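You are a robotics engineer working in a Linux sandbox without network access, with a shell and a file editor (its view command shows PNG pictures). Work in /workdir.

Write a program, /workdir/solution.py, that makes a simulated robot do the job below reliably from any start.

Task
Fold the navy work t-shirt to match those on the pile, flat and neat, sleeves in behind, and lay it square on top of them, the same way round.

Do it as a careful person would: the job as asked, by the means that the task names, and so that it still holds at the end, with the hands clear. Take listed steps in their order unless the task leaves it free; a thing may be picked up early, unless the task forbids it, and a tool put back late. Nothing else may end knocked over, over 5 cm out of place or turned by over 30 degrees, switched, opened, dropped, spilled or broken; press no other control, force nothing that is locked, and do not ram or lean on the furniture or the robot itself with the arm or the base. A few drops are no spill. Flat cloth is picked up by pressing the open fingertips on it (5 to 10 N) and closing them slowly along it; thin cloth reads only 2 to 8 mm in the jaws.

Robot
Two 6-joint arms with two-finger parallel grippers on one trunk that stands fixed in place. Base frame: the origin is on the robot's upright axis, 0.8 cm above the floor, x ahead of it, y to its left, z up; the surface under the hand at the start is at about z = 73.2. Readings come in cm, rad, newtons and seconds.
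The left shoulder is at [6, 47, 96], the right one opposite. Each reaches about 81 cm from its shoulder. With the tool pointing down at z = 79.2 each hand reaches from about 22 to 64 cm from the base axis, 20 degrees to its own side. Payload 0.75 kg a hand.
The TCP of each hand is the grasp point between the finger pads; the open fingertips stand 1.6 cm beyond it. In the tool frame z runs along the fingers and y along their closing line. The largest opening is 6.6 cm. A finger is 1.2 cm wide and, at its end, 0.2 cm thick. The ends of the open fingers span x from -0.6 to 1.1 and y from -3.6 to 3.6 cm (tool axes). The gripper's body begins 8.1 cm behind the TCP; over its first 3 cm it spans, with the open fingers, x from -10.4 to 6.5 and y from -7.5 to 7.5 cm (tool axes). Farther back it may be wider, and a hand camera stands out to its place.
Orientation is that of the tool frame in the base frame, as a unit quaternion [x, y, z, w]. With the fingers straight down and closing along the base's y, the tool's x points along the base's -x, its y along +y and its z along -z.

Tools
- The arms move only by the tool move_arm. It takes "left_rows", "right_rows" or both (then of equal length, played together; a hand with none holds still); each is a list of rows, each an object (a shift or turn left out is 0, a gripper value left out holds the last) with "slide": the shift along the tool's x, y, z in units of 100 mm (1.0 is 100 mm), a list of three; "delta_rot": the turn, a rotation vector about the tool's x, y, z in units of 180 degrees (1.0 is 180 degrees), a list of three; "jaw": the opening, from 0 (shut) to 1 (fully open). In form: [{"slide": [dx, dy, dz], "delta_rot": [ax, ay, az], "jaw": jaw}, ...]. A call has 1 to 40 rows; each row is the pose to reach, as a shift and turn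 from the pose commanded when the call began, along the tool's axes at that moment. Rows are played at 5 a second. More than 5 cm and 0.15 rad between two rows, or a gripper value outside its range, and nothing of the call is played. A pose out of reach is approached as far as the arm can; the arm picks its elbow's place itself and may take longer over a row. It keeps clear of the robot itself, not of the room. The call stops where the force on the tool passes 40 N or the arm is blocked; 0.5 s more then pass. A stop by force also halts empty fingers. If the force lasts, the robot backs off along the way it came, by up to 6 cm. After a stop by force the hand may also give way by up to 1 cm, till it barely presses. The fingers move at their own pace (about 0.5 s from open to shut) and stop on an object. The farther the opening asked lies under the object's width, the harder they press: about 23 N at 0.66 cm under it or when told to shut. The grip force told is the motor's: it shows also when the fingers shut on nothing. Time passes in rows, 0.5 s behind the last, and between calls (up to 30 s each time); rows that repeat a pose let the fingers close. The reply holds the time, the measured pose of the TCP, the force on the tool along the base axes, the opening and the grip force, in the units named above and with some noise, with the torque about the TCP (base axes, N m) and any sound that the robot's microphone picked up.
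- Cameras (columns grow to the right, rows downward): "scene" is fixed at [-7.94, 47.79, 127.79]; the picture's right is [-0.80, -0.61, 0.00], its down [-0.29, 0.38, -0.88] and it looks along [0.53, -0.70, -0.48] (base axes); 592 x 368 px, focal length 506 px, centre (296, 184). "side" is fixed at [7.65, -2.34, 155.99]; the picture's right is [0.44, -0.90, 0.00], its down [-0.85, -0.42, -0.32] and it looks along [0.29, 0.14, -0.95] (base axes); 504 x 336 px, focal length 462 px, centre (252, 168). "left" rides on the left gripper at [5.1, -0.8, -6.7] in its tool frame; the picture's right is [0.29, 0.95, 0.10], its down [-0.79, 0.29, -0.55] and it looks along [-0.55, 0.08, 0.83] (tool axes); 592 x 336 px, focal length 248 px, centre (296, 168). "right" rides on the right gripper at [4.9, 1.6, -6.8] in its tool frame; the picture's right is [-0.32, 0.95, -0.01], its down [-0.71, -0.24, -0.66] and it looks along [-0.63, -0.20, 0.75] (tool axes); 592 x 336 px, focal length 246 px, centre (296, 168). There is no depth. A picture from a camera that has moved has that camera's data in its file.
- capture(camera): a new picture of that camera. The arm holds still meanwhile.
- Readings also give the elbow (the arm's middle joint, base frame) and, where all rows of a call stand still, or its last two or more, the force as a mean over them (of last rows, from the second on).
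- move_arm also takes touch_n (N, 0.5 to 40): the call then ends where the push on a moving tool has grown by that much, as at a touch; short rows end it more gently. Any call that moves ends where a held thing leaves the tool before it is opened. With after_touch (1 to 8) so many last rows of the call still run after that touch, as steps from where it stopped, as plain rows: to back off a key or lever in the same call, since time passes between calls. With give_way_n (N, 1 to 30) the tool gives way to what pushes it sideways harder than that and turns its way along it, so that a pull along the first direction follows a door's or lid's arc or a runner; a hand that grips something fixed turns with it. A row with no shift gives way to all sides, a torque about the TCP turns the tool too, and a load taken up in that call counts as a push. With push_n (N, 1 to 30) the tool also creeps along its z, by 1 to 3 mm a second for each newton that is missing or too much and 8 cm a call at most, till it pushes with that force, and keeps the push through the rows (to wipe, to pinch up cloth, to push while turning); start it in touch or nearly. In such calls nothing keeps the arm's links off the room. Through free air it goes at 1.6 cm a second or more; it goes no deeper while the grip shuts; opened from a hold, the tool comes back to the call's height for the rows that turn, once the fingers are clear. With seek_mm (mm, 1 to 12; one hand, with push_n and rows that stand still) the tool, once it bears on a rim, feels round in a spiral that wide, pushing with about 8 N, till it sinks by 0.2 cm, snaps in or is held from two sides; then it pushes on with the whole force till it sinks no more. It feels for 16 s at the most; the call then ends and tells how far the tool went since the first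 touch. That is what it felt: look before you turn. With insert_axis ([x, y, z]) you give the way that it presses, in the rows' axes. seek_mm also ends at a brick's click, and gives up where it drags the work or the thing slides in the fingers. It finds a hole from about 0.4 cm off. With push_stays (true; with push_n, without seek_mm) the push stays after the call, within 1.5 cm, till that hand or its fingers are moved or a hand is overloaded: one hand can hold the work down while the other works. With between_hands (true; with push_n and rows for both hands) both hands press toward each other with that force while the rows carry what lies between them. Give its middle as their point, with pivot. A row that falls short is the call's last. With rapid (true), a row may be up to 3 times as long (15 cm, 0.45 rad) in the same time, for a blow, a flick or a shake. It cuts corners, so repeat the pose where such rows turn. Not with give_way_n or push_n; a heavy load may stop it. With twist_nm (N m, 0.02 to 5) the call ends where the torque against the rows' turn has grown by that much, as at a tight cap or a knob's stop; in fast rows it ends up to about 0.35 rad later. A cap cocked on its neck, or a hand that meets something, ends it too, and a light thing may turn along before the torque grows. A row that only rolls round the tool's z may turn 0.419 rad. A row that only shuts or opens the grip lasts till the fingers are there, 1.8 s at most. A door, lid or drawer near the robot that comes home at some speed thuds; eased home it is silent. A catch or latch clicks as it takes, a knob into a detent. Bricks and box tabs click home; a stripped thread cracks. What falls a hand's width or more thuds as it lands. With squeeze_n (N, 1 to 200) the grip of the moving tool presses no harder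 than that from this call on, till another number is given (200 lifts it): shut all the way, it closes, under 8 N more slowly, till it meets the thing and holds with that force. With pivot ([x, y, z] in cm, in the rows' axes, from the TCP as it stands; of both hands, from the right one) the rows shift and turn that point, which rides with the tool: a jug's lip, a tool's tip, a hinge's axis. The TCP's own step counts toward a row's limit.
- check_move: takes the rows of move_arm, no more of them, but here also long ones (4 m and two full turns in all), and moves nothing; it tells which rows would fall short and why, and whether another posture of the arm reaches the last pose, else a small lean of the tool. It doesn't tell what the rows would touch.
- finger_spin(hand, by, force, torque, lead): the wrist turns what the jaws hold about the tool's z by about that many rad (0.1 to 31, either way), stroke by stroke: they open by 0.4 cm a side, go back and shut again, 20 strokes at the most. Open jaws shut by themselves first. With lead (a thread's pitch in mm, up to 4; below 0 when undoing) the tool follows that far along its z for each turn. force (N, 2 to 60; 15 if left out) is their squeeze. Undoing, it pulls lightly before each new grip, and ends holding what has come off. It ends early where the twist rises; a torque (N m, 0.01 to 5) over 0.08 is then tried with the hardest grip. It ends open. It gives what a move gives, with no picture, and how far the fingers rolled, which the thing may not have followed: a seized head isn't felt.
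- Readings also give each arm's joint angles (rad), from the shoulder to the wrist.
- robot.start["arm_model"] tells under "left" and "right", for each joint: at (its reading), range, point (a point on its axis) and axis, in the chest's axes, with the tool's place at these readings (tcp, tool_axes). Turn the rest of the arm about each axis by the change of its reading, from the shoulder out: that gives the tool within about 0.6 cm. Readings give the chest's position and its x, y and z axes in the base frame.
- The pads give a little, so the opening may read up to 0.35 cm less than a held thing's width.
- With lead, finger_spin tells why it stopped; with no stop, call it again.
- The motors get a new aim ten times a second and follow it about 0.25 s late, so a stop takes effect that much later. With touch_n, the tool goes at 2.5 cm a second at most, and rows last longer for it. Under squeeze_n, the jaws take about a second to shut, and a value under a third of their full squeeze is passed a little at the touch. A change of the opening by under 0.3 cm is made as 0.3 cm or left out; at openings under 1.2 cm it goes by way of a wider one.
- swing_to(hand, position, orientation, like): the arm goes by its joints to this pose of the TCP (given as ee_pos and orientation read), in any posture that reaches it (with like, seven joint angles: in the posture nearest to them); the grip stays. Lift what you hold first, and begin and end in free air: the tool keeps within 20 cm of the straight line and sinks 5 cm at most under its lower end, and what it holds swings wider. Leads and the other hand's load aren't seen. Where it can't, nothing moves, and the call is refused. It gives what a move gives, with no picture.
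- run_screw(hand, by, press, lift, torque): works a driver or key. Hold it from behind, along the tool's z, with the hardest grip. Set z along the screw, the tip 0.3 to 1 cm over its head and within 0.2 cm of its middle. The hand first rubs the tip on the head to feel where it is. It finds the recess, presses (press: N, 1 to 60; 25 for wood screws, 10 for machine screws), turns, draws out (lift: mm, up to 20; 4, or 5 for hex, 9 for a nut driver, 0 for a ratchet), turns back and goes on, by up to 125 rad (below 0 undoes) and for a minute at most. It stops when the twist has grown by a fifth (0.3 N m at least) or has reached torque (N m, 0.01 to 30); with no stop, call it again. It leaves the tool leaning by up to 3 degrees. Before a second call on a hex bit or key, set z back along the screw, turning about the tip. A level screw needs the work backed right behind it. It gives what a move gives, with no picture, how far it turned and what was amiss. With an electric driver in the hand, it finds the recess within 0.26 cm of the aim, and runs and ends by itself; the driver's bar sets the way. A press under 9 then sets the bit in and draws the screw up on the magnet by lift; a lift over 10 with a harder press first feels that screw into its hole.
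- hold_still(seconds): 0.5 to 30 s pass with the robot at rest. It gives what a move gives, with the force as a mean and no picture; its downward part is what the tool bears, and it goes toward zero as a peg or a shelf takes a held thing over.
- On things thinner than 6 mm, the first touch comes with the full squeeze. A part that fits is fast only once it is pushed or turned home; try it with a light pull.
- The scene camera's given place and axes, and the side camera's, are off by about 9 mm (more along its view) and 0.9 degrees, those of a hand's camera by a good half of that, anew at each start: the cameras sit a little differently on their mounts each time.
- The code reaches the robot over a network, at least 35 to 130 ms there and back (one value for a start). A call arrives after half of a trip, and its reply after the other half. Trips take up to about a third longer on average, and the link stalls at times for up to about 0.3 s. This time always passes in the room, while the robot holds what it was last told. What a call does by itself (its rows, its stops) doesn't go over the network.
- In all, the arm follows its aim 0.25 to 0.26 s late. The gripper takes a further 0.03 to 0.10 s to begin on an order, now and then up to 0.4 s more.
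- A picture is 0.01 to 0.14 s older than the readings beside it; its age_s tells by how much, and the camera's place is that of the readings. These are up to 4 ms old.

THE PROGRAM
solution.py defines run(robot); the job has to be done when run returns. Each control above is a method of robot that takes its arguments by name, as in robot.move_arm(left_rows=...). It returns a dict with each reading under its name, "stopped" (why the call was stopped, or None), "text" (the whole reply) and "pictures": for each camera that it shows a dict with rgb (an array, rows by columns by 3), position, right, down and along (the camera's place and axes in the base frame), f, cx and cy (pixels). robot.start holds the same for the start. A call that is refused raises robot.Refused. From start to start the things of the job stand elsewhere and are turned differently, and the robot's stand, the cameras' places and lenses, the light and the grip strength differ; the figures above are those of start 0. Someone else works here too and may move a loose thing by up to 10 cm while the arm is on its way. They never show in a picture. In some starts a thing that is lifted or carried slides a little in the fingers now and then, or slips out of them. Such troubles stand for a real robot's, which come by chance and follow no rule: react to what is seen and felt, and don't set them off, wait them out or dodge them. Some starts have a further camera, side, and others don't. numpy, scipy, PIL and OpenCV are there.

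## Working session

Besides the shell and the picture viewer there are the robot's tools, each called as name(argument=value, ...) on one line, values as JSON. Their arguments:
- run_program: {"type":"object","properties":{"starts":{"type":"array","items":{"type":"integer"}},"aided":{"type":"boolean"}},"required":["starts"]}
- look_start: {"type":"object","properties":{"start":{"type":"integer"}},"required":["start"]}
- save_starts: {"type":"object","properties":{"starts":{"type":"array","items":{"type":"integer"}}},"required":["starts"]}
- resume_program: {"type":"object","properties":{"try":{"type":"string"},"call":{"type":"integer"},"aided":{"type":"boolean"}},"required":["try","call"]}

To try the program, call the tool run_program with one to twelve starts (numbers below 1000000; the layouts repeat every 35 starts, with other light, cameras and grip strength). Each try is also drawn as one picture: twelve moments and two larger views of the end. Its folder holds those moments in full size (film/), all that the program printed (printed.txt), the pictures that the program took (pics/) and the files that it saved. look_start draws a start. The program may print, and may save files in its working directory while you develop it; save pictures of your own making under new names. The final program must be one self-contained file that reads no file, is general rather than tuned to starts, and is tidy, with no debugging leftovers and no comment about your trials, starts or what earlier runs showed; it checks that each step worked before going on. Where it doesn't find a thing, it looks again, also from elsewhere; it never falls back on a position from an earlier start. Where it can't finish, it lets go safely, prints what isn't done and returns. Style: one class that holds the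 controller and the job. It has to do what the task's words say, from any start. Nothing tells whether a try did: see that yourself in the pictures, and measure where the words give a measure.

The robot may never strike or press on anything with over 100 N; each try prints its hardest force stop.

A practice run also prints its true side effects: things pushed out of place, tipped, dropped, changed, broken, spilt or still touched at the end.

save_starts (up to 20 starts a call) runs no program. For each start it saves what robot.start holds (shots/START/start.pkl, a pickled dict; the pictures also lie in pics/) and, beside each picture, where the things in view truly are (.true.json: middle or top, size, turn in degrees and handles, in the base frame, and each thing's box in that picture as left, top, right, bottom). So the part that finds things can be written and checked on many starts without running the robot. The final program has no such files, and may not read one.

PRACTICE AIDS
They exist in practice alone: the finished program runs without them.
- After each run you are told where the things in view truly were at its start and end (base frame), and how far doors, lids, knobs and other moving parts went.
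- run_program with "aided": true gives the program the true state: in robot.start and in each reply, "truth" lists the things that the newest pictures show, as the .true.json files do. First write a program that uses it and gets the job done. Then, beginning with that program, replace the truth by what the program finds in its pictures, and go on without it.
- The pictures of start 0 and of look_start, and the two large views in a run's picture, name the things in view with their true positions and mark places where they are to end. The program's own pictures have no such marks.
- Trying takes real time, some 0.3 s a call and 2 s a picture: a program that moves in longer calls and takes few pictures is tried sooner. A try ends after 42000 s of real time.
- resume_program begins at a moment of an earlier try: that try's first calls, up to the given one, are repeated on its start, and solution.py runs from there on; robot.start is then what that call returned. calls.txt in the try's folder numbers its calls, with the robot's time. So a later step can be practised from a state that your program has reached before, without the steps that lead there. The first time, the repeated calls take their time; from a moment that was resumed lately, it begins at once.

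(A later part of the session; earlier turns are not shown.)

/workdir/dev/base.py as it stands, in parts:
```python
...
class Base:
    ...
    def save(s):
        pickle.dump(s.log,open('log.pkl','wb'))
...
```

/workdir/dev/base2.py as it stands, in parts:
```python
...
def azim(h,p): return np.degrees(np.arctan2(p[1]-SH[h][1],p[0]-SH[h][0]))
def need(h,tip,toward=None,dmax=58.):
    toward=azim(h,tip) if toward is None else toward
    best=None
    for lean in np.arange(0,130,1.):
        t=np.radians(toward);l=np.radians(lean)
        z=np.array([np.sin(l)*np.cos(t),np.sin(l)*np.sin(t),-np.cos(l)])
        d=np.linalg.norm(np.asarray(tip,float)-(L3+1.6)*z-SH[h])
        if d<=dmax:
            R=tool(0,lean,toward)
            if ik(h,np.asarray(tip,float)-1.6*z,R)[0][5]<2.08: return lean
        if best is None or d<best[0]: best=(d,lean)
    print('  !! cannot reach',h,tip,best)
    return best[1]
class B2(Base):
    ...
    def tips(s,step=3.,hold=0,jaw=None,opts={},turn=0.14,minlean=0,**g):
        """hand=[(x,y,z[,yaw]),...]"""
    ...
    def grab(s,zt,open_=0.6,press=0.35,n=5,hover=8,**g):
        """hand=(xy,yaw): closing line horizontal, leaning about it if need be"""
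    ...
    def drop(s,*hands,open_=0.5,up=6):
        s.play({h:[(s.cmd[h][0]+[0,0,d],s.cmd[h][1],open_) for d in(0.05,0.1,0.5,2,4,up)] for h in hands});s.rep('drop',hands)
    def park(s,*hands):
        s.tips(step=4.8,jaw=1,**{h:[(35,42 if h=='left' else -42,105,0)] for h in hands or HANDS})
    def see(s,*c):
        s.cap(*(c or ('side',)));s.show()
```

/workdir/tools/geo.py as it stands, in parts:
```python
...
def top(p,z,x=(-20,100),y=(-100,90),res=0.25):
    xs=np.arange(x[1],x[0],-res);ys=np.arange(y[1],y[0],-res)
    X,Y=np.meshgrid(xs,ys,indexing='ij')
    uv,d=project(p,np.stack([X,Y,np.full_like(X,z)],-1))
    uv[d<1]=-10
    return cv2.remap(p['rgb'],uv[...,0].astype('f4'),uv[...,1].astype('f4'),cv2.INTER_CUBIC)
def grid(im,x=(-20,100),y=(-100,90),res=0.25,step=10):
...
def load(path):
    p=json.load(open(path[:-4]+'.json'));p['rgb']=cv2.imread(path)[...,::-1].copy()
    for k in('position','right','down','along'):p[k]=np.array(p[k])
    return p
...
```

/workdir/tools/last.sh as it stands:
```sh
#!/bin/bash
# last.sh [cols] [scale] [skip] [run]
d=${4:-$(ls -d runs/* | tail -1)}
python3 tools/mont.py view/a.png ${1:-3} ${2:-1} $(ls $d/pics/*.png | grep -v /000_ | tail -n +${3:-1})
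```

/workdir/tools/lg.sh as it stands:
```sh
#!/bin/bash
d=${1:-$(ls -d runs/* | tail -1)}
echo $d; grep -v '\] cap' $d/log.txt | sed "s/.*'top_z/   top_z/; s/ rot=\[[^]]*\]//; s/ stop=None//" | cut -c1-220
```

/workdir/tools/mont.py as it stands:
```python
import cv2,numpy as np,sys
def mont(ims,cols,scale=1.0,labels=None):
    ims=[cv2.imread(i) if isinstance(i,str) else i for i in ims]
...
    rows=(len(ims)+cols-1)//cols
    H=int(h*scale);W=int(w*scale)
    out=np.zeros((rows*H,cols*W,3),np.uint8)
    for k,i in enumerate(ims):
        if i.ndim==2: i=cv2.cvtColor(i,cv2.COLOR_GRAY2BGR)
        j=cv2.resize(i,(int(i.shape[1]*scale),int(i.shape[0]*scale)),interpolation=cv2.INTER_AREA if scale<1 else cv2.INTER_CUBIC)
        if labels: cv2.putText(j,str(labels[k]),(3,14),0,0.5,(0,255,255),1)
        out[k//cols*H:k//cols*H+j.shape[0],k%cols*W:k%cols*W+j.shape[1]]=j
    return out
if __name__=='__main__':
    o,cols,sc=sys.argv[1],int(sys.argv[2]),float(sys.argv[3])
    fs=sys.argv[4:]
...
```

```bash
cd /workdir; tools/lg.sh; tools/last.sh 2 1.5
```

```text
runs/010_start5
   top_z': 80.2, 'own_corners': [[32.1, 0.7, 73.6], [36.1, 30.1, 73.8], [59.4, 33.8, 73.8], [46.3, -6.5, 75.8]], 'lies_open': 0.31, 'neck': [61.5, 13.4, 74.2]}
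[   2.3 t=1.6 #1] swing
    r p=[ 34.69 -14.99  88.73] err=[-0.31  0.01 -1.27] F=[3.1, 3.6, -0.8] w=6.61 g=0.0
[   3.0 t=2.9 #2] swing
    l p=[34.92 25.21 89.1 ] err=[-0.08  0.21 -0.9 ] F=[2.8, -2.0, -0.5] w=6.61 g=0.0
[   5.9 t=4.9 #3] go
    l p=[36.66 28.55 77.12] err=[-0.44 -0.05  0.12] F=[0.5, -1.3, 1.0] w=3.99 g=0.0
    r p=[33.23  1.45 76.38] err=[-0.31 -0.33 -0.62] F=[-1.0, -1.4, 0.6] w=3.99 g=0.1
[  11.4 t=5.8 #4] press
    l p=[36.73 28.51 75.19] err=[-0.37 -0.09  0.29] F=[-1.2, 0.7, 9.1] w=3.99 g=0.1
    r p=[33.46  1.84 75.4 ] err=[-0.08  0.06  0.5 ] F=[-2.3, -2.5, 10.6] w=3.95 g=0.1
[  33.4 t=8.2 #5] grab
    l p=[36.8  28.47 75.19] err=[-0.3  -0.13  0.29] F=[-1.7, -1.0, 11.3] w=0.23 g=32.8
    r p=[33.43  2.05 75.38] err=[-0.11  0.27  0.48] F=[-1.8, -2.4, 10.0] w=0.34 g=33.2
[  86.7 t=14.4 #6] go
    l p=[ 28.48  30.26 143.37] err=[ 0.63 -0.88 -0.76] F=[1.2, -2.3, -0.9] w=0.19 g=33.0
    r p=[ 28.46 -14.41 142.71] err=[ 0.33  1.13 -1.21] F=[2.4, 4.9, 4.8] w=0.3 g=32.9
   top_z': 144.1, 'own_corners': [[28.2, -13.1, 141.4], [28.5, 29.7, 142.6], [26.1, 31.0, 87.9], [27.0, -15.3, 87.2]], 'lies_open': 0.08, 'neck': [31.5, 8.0, 78.6]}
[ 166.3 t=21.3 #9] go
    l p=[67.03 29.9  75.59] err=[-0.52 -0.52 -0.34] F=[-6.6, 0.9, 7.0] w=0.19 g=32.5
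    r p=[ 66.82 -14.17  75.59] err=[-0.37  0.56 -0.12] F=[-2.6, -1.1, 4.7] w=0.27 g=33.1
[ 211.5 t=24.1 #10] drop
    l p=[66.38 30.53 79.03] err=[-1.17  0.11 -2.9 ] F=[1.2, -0.5, -1.8] w=3.31 g=0.0
    r p=[ 66.07 -14.96  78.06] err=[-1.12 -0.23 -3.65] F=[0.2, -0.4, -2.0] w=3.27 g=0.1
[ 219.6 t=27.5 #11] go
    l p=[ 35.19  41.64 105.94] err=[ 0.19 -0.36 -0.66] F=[3.0, -1.0, 1.5] w=6.61 g=0.0
    r p=[ 35.37 -41.94 106.12] err=[ 0.37  0.06 -0.48] F=[1.8, 0.7, 1.0] w=6.57 g=0.0
   top_z': 78.3, 'own_corners': [[67.3, -14.5, 76.6], [66.2, 30.2, 75.2], [32.5, 31.3, 75.0], [30.8, -15.3, 74.9]], 'lies_open': 0.55, 'neck': [33.3, 7.9, 73.6]}
```

View /workdir/view/a.png

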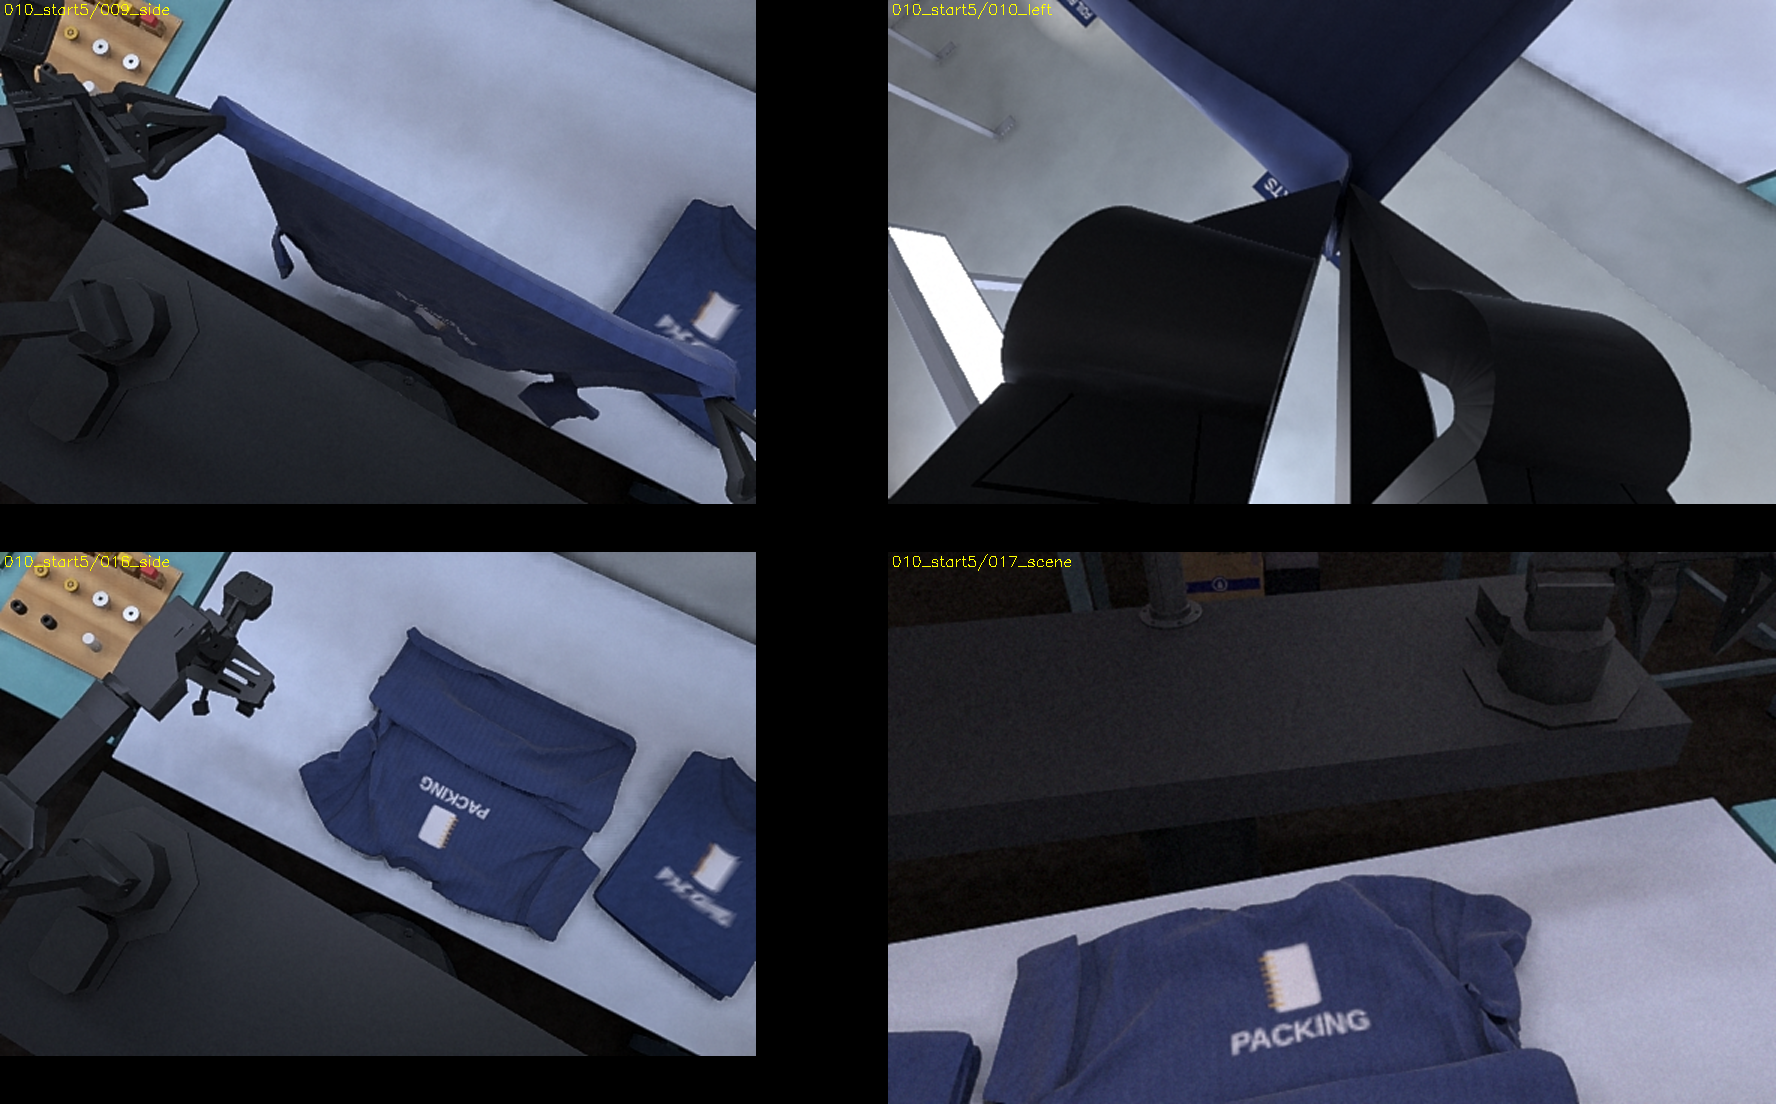

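```bash
cd /workdir; cat >> dev/base2.py <<'E'
    def sync(s,run,call):
        s.cmd=dict(pickle.load(open(f'/workdir/runs/{run}/log.pkl','rb'))[call-1][2])
E
cat > dev/e7.py <<'E'
def run(robot):
    b=B2(robot);b.sync('010_start5',8);b.yaw=dict(left=0,right=0)
    zt=73.4
    y=8;w=21.8
    def both(pts,**k): b.tips(left=[(x,y+w,zt+z) for x,z in pts],right=[(x,y-w,zt+z) for x,z in pts],**k)
    both([(19,72)],step=2,hold=2);b.see('scene')
    both([(23,69),(39,58),(62,37)],step=3.5);b.see('side')
    both([(47,22),(69,2),(70,1.5)],step=3.5)
    b.drop('left','right');b.park();b.see('side','scene')
    b.save()
E
cat dev/base.py dev/base2.py dev/e7.py > solution.py
```

```text
(no output)
```

resume_program(try="010_start5", call=8, aided=true)

```text
start 5: the program ran to its end; ended at 31 s after 9 calls; force stops 0; side effects: none; picture: runs/011_start5/film.png
truly, at the start (base frame, cm): navy work t-shirt middle [47.8, 12.5, 75.1], its own corners (two of the hem, then the upper outer ends) [[32.1, 0.7, 73.6], [36.1, 30.1, 73.8], [59.4, 33.8, 73.8], [46.3, -6.5, 75.8]], the middle of its top edge [61.5, 13.4, 74.2], 31% lying open
truly, at the end (base frame, cm): navy work t-shirt middle [51.8, 8.1, 74.4], its own corners (two of the hem, then the upper outer ends) [[69.0, -13.4, 76.6], [68.6, 30.1, 75.1], [39.1, 33.8, 73.5], [38.8, -18.6, 73.5]], the middle of its top edge [28.8, 8.3, 73.6], 56% lying open; folded work t-shirt middle [56.6, -35.6, 76.3], turned -97.0 degrees; folded work t-shirt middle [56.9, -36.5, 74.3], turned -99.0 degrees
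```

```bash
cd /workdir; tools/lg.sh; tools/last.sh 2 1.5; cat $(ls -d runs/* | tail -1)/calls.txt
```

```text
runs/011_start5
[  24.8 t=16.7 #1] go
    l p=[ 18.65  30.55 145.4 ] err=[ 0.54 -0.42 -0.63] F=[1.7, -2.4, -3.8] w=0.19 g=33.0
    r p=[ 18.66 -13.97 144.35] err=[ 0.22  1.25 -1.52] F=[2.2, 2.2, -3.7] w=0.3 g=33.2
   top_z': 145.8, 'own_corners': [[18.1, -12.6, 143.3], [18.5, 29.8, 144.7], [16.4, 31.1, 89.5], [17.9, -13.8, 88.3]], 'lies_open': 0.08, 'neck': [20.9, 9.0, 79.9]}
[  59.9 t=20.8 #3] go
    l p=[ 60.85  29.51 110.66] err=[-0.36 -0.53 -1.11] F=[-6.0, 1.4, -2.9] w=0.19 g=33.3
    r p=[ 60.77 -14.21 109.87] err=[-0.26  0.17 -1.66] F=[-6.7, -4.0, -4.1] w=0.27 g=33.3
   top_z': 110.7, 'own_corners': [[60.3, -13.7, 108.3], [60.7, 29.4, 109.7], [39.1, 34.0, 73.5], [38.1, -18.2, 73.7]], 'lies_open': 0.49, 'neck': [28.8, 8.3, 73.6]}
[ 102.0 t=25.0 #5] go
    l p=[69.01 29.5  75.72] err=[-0.39 -0.46 -0.65] F=[-7.1, 1.6, 5.7] w=0.19 g=33.2
    r p=[ 68.36 -13.76  75.56] err=[-0.69  0.53 -0.53] F=[-7.0, -2.7, 6.2] w=0.27 g=32.8
[ 133.4 t=27.9 #6] drop
    l p=[68.18 30.   79.16] err=[-1.22  0.04 -3.21] F=[1.5, -0.1, -1.8] w=3.31 g=0.0
    r p=[ 68.11 -14.35  78.74] err=[-0.94 -0.06 -3.35] F=[4.6, 3.0, -2.1] w=3.27 g=0.1
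[ 138.2 t=31.1 #7] go
    l p=[ 35.5   42.13 105.79] err=[ 0.5   0.13 -0.81] F=[2.9, -0.3, 2.0] w=6.61 g=0.1
    r p=[ 35.34 -41.82 105.62] err=[ 0.34  0.18 -0.98] F=[2.8, 2.0, 1.2] w=6.57 g=0.0
   top_z': 77.7, 'own_corners': [[69.0, -13.4, 76.6], [68.6, 30.1, 75.1], [39.1, 33.8, 73.5], [38.8, -18.6, 73.5]], 'lies_open': 0.56, 'neck': [28.8, 8.3, 73.6]}
1 1.6 s swing_to
2 2.9 s swing_to
3 4.9 s move_arm
4 5.8 s move_arm
5 8.2 s move_arm
6 14.4 s move_arm
7 14.4 s capture
8 14.6 s capture
9 16.7 s move_arm
10 16.8 s capture
11 20.8 s move_arm
12 20.9 s capture
13 25.0 s move_arm
14 27.9 s move_arm
15 31.1 s move_arm
16 31.2 s capture
17 31.3 s capture
```

View /workdir/view/a.png

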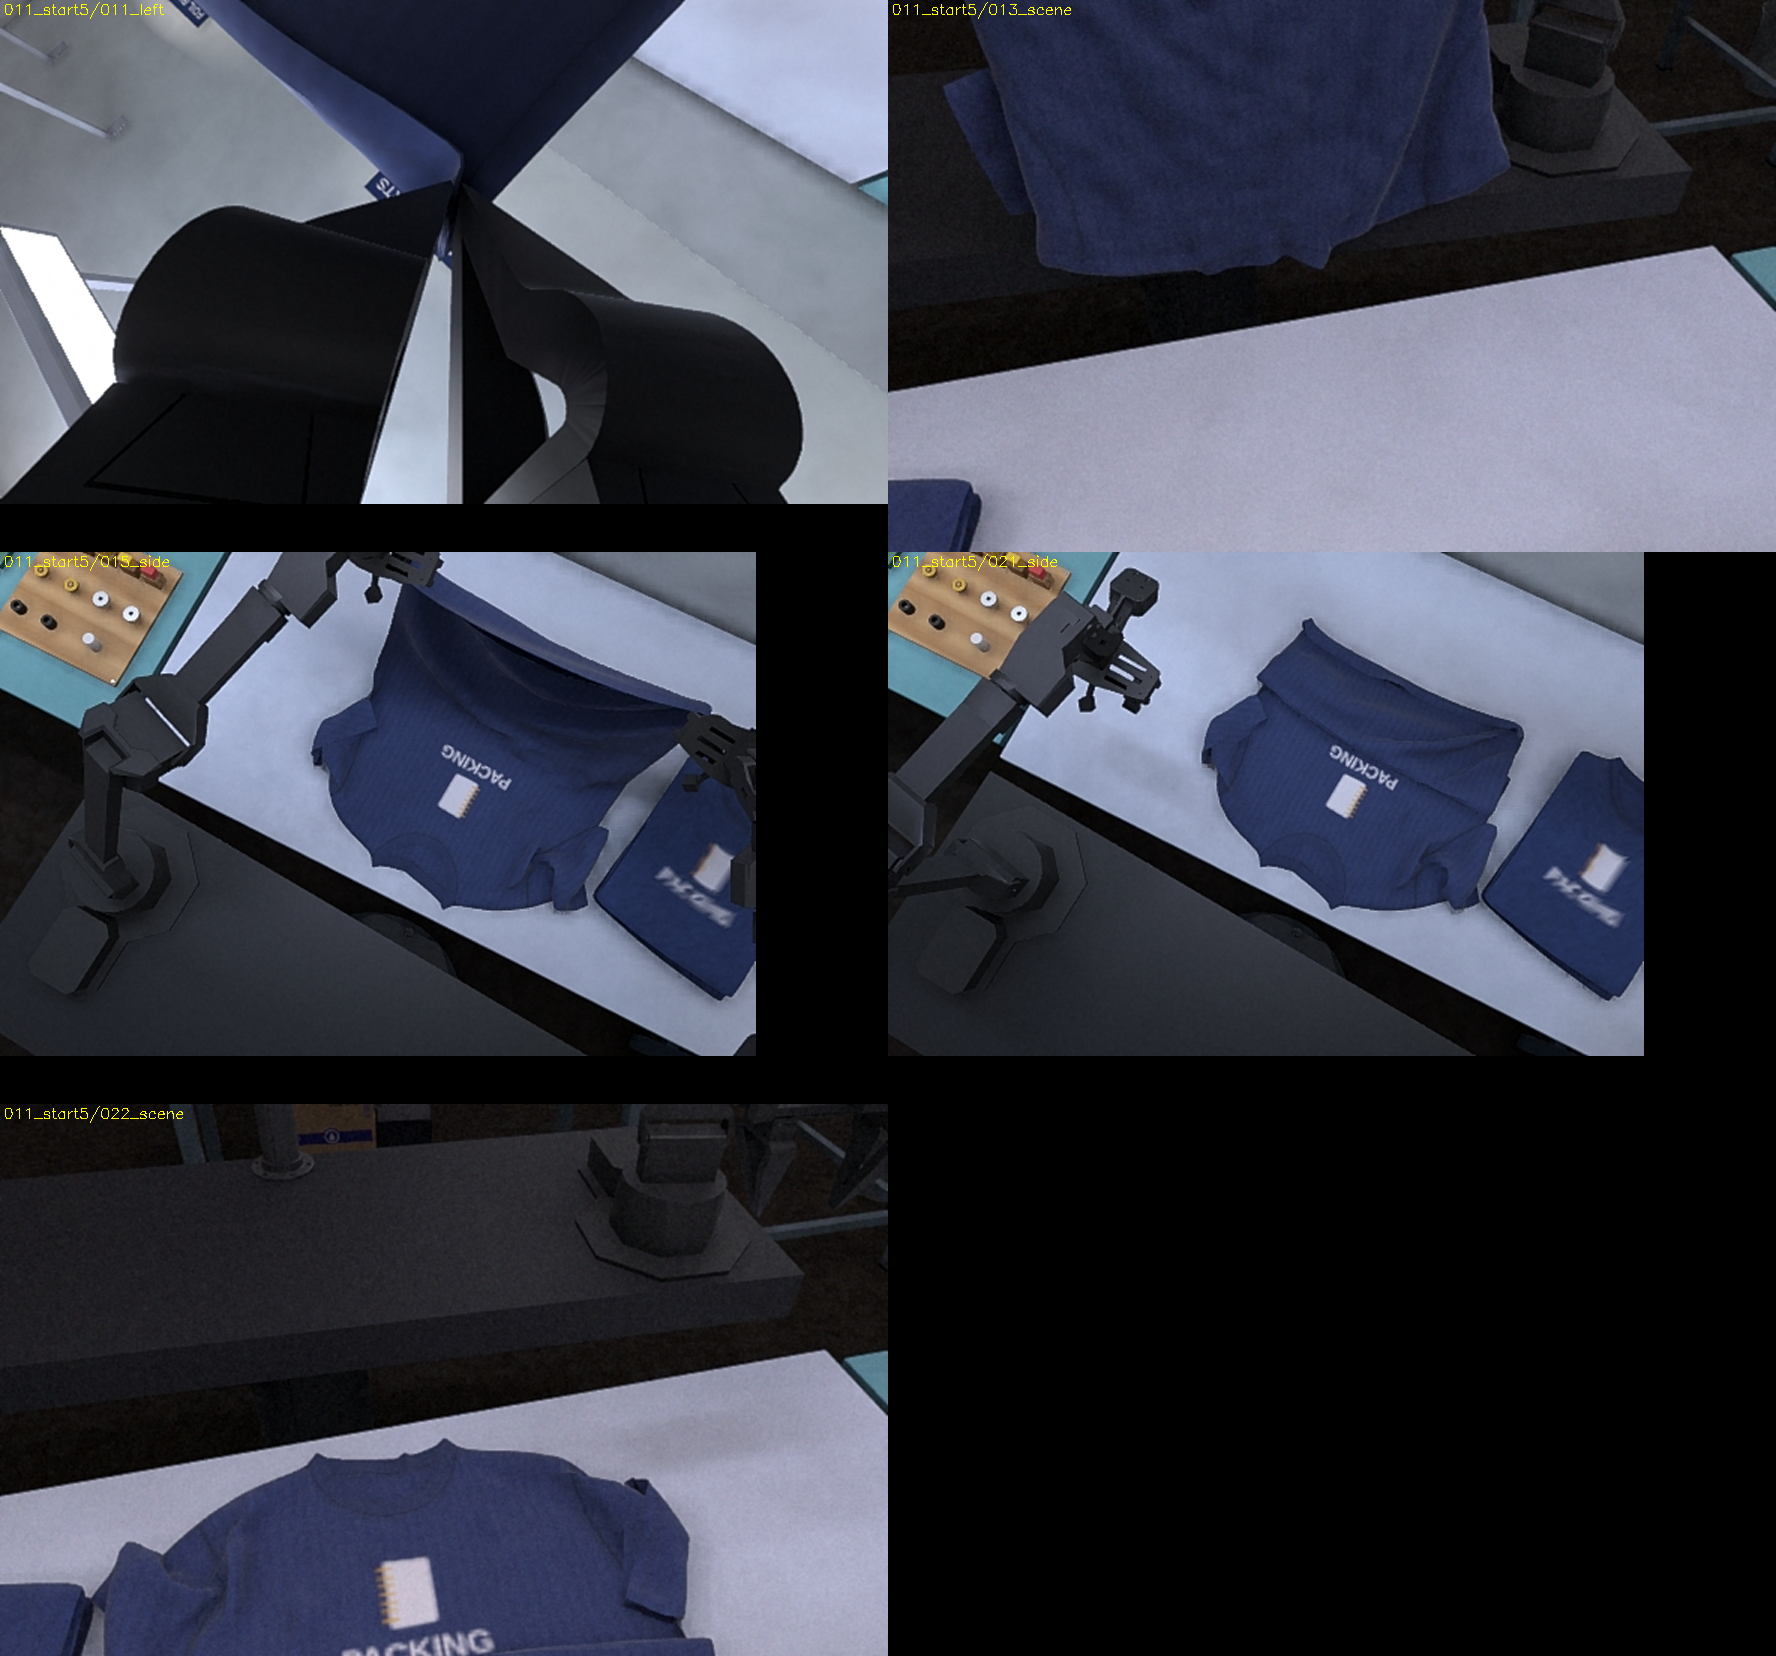

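```bash
cd /workdir; cat > tools/tv.py <<'E'
# tv.py z x0 x1 y0 y1 res cols files...   rectified top views
import sys;sys.path.insert(0,'/workdir/tools')
from geo import *
from mont import mont
z,x0,x1,y0,y1,res,cols=map(float,sys.argv[1:8]);fs=sys.argv[8:]
ims=[]
for f in fs:
    p=load(f);im=top(p,z,(x0,x1),(y0,y1),res)
    im=(255*(im/255.)**0.7).astype(np.uint8)
    ims.append(grid(im,(x0,x1),(y0,y1),res,5)[...,::-1])
cv2.imwrite('/workdir/view/a.png',mont(ims,int(cols),1,['']*len(fs)))
E
python3 tools/tv.py 73.6 20 80 -55 45 0.08 1 runs/011_start5/pics/021_side.png
```

```text
(no output)
```

View /workdir/view/a.png

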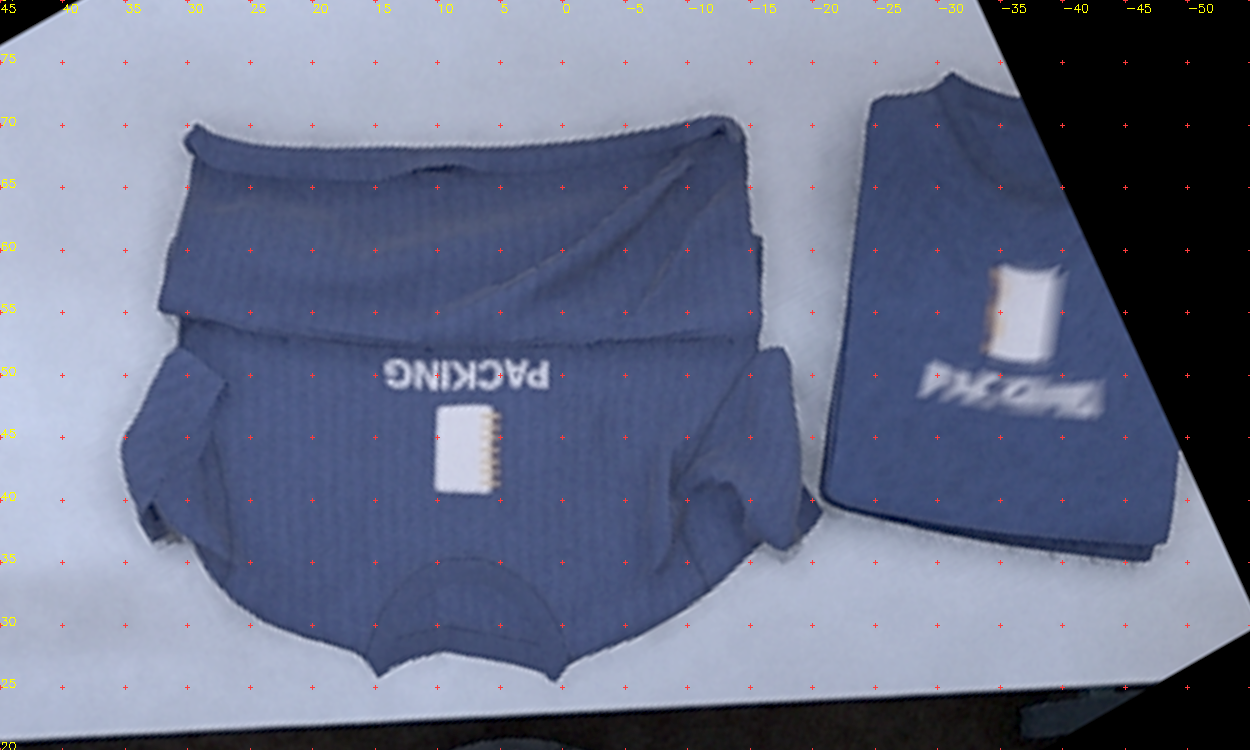

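```bash
cd /workdir
sed -i 's/dmax=58\.)/dmax=58.8)/' dev/base2.py
cat > dev/e8.py <<'E'
def run(robot):
    b=B2(robot);b.sync('011_start5',9);b.yaw=dict(left=0,right=0)
    zt=73.4
    b.tips(left=[(30.5,-6.4,88,0)],right=[(62,-15,88,25)],step=4.8)
    b.grab(zt,open_=0.5,left=((30.7,-6.4),0),right=((67.5,-6.3),25));b.see('left','right')
    b.tips(left=[(31,5,zt+20,-15),(30,25,zt+42,-50),(28,45.5,zt+57,-90)],right=[(65,-10,zt+20,10),(50,-15,zt+42,-25),(28,-15,zt+57,-65)],step=4.5,hold=3)
    b.see('side','scene')
    def both(pts,**k): b.tips(left=[(x,45.5,zt+z) for x,z in pts],right=[(x,-15,zt+z) for x,z in pts],**k)
    both([(30,54),(61,29)],step=3.5);b.see('side','scene')
    both([(56,27),(31,2.5),(29.5,1.5)],step=3);b.see('side')
    b.drop('left','right');b.park();b.see('side','scene')
    b.save()
E
cat dev/base.py dev/base2.py dev/e8.py > solution.py
```

```text
(no output)
```

resume_program(try="011_start5", call=17, aided=true)

```text
start 5: the program crashed; ended at 37 s after 3 calls; force stops 0; side effects: work tee is still touched; picture: runs/012_start5/film.png
truly, at the start (base frame, cm): navy work t-shirt middle [47.8, 12.5, 75.1], its own corners (two of the hem, then the upper outer ends) [[32.1, 0.7, 73.6], [36.1, 30.1, 73.8], [59.4, 33.8, 73.8], [46.3, -6.5, 75.8]], the middle of its top edge [61.5, 13.4, 74.2], 31% lying open
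truly, at the end (base frame, cm): navy work t-shirt middle [51.8, 8.1, 74.3], its own corners (two of the hem, then the upper outer ends) [[69.1, -13.2, 76.7], [68.6, 30.1, 75.1], [39.1, 33.8, 73.5], [38.8, -18.6, 73.5]], the middle of its top edge [28.8, 8.3, 73.6], 56% lying open; folded work t-shirt middle [56.6, -35.6, 76.3], turned -97.0 degrees; folded work t-shirt middle [56.9, -36.5, 74.3], turned -99.0 degrees
Traceback (most recent call last):
  File "solution.py", line 193, in run
    b.grab(zt,open_=0.5,left=((30.7,-6.4),0),right=((67.5,-6.3),25));b.see('left','right')
    ~~~~~~^^^^^^^^^^^^^^^^^^^^^^^^^^^^^^^^^^^^^^^^^^^^^^^^^^^^^^^^^^
  File "solution.py", line 177, in grab
    s.play({h:[(p+up(0.9),R,None),(p+up(0.25-press),R,None)] for h,(p,R) in P.items()})
    ~~~~~~^^^^^^^^^^^^^^^^^^^^^^^^^^^^^^^^^^^^^^^^^^^^^^^^^^^^^^^^^^^^^^^^^^^^^^^^^^^^^
  File "solution.py", line 70, in play
    s.save();raise RuntimeError(str(r['stopped'])+str(short))
             ^^^^^^^^^^^^^^^^^^^^^^^^^^^^^^^^^^^^^^^^^^^^^^^^
RuntimeError: None['right hand out of reach, approached as far as the arm can: row 2 (row 2: joint 2 at its end (1 is at the shoulder); short by 1.1 cm and 0.0 rad)']
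```

```bash
cd /workdir; tools/lg.sh; tools/last.sh 3 1.1 2
```

```text
runs/012_start5
[   1.8 t=34.3 #1] go
    l p=[30.28 -5.63 88.34] err=[-0.16  0.64 -1.25] F=[-2.9, 6.2, -0.1] w=6.61 g=0.1
    r p=[ 60.81 -16.28  88.16] err=[-0.74 -1.02 -1.35] F=[-7.5, -3.9, -1.3] w=6.57 g=0.0
[   6.6 t=36.1 #2] go
    l p=[30.8  -5.91 76.28] err=[ 0.18  0.49 -0.78] F=[0.1, 1.5, 1.3] w=3.31 g=0.1
    r p=[66.12 -7.37 75.74] err=[-0.32 -0.58 -1.56] F=[-6.5, -4.8, 3.8] w=3.27 g=0.1
   !! reach right [66.44 -6.79 76.2 ] (array([ 0.62,  1.22,  0.  ,  0.72, -0.35,  0.41,  0.45]), np.float64(58.51220738164849))
   !! reach right [66.44 -6.79 75.2 ] (array([ 0.62,  1.24,  0.  ,  0.71, -0.36,  0.4 ,  0.46]), np.float64(58.626226087896704))
  !! None ['right hand out of reach, approached as far as the arm can: row 2 (row 2: joint 2 at its end (1 is at the shoulder); short by 1.1 cm and 0.0 rad)']Traceback (most recent call last):
  File "/workdir/tools/mont.py", line 17, in <module>
    cv2.imwrite(o,mont(fs,cols,sc,['/'.join(f.split('/')[-3:]).replace('pics/','')[:-4] for f in fs]))
                  ~~~~^^^^^^^^^^^^^^^^^^^^^^^^^^^^^^^^^^^^^^^^^^^^^^^^^^^^^^^^^^^^^^^^^^^^^^^^^^^^^^^
  File "/workdir/tools/mont.py", line 4, in mont
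    h=max(i.shape[0] for i in ims);w=max(i.shape[1] for i in ims)
ValueError: max() iterable argument is empty
```

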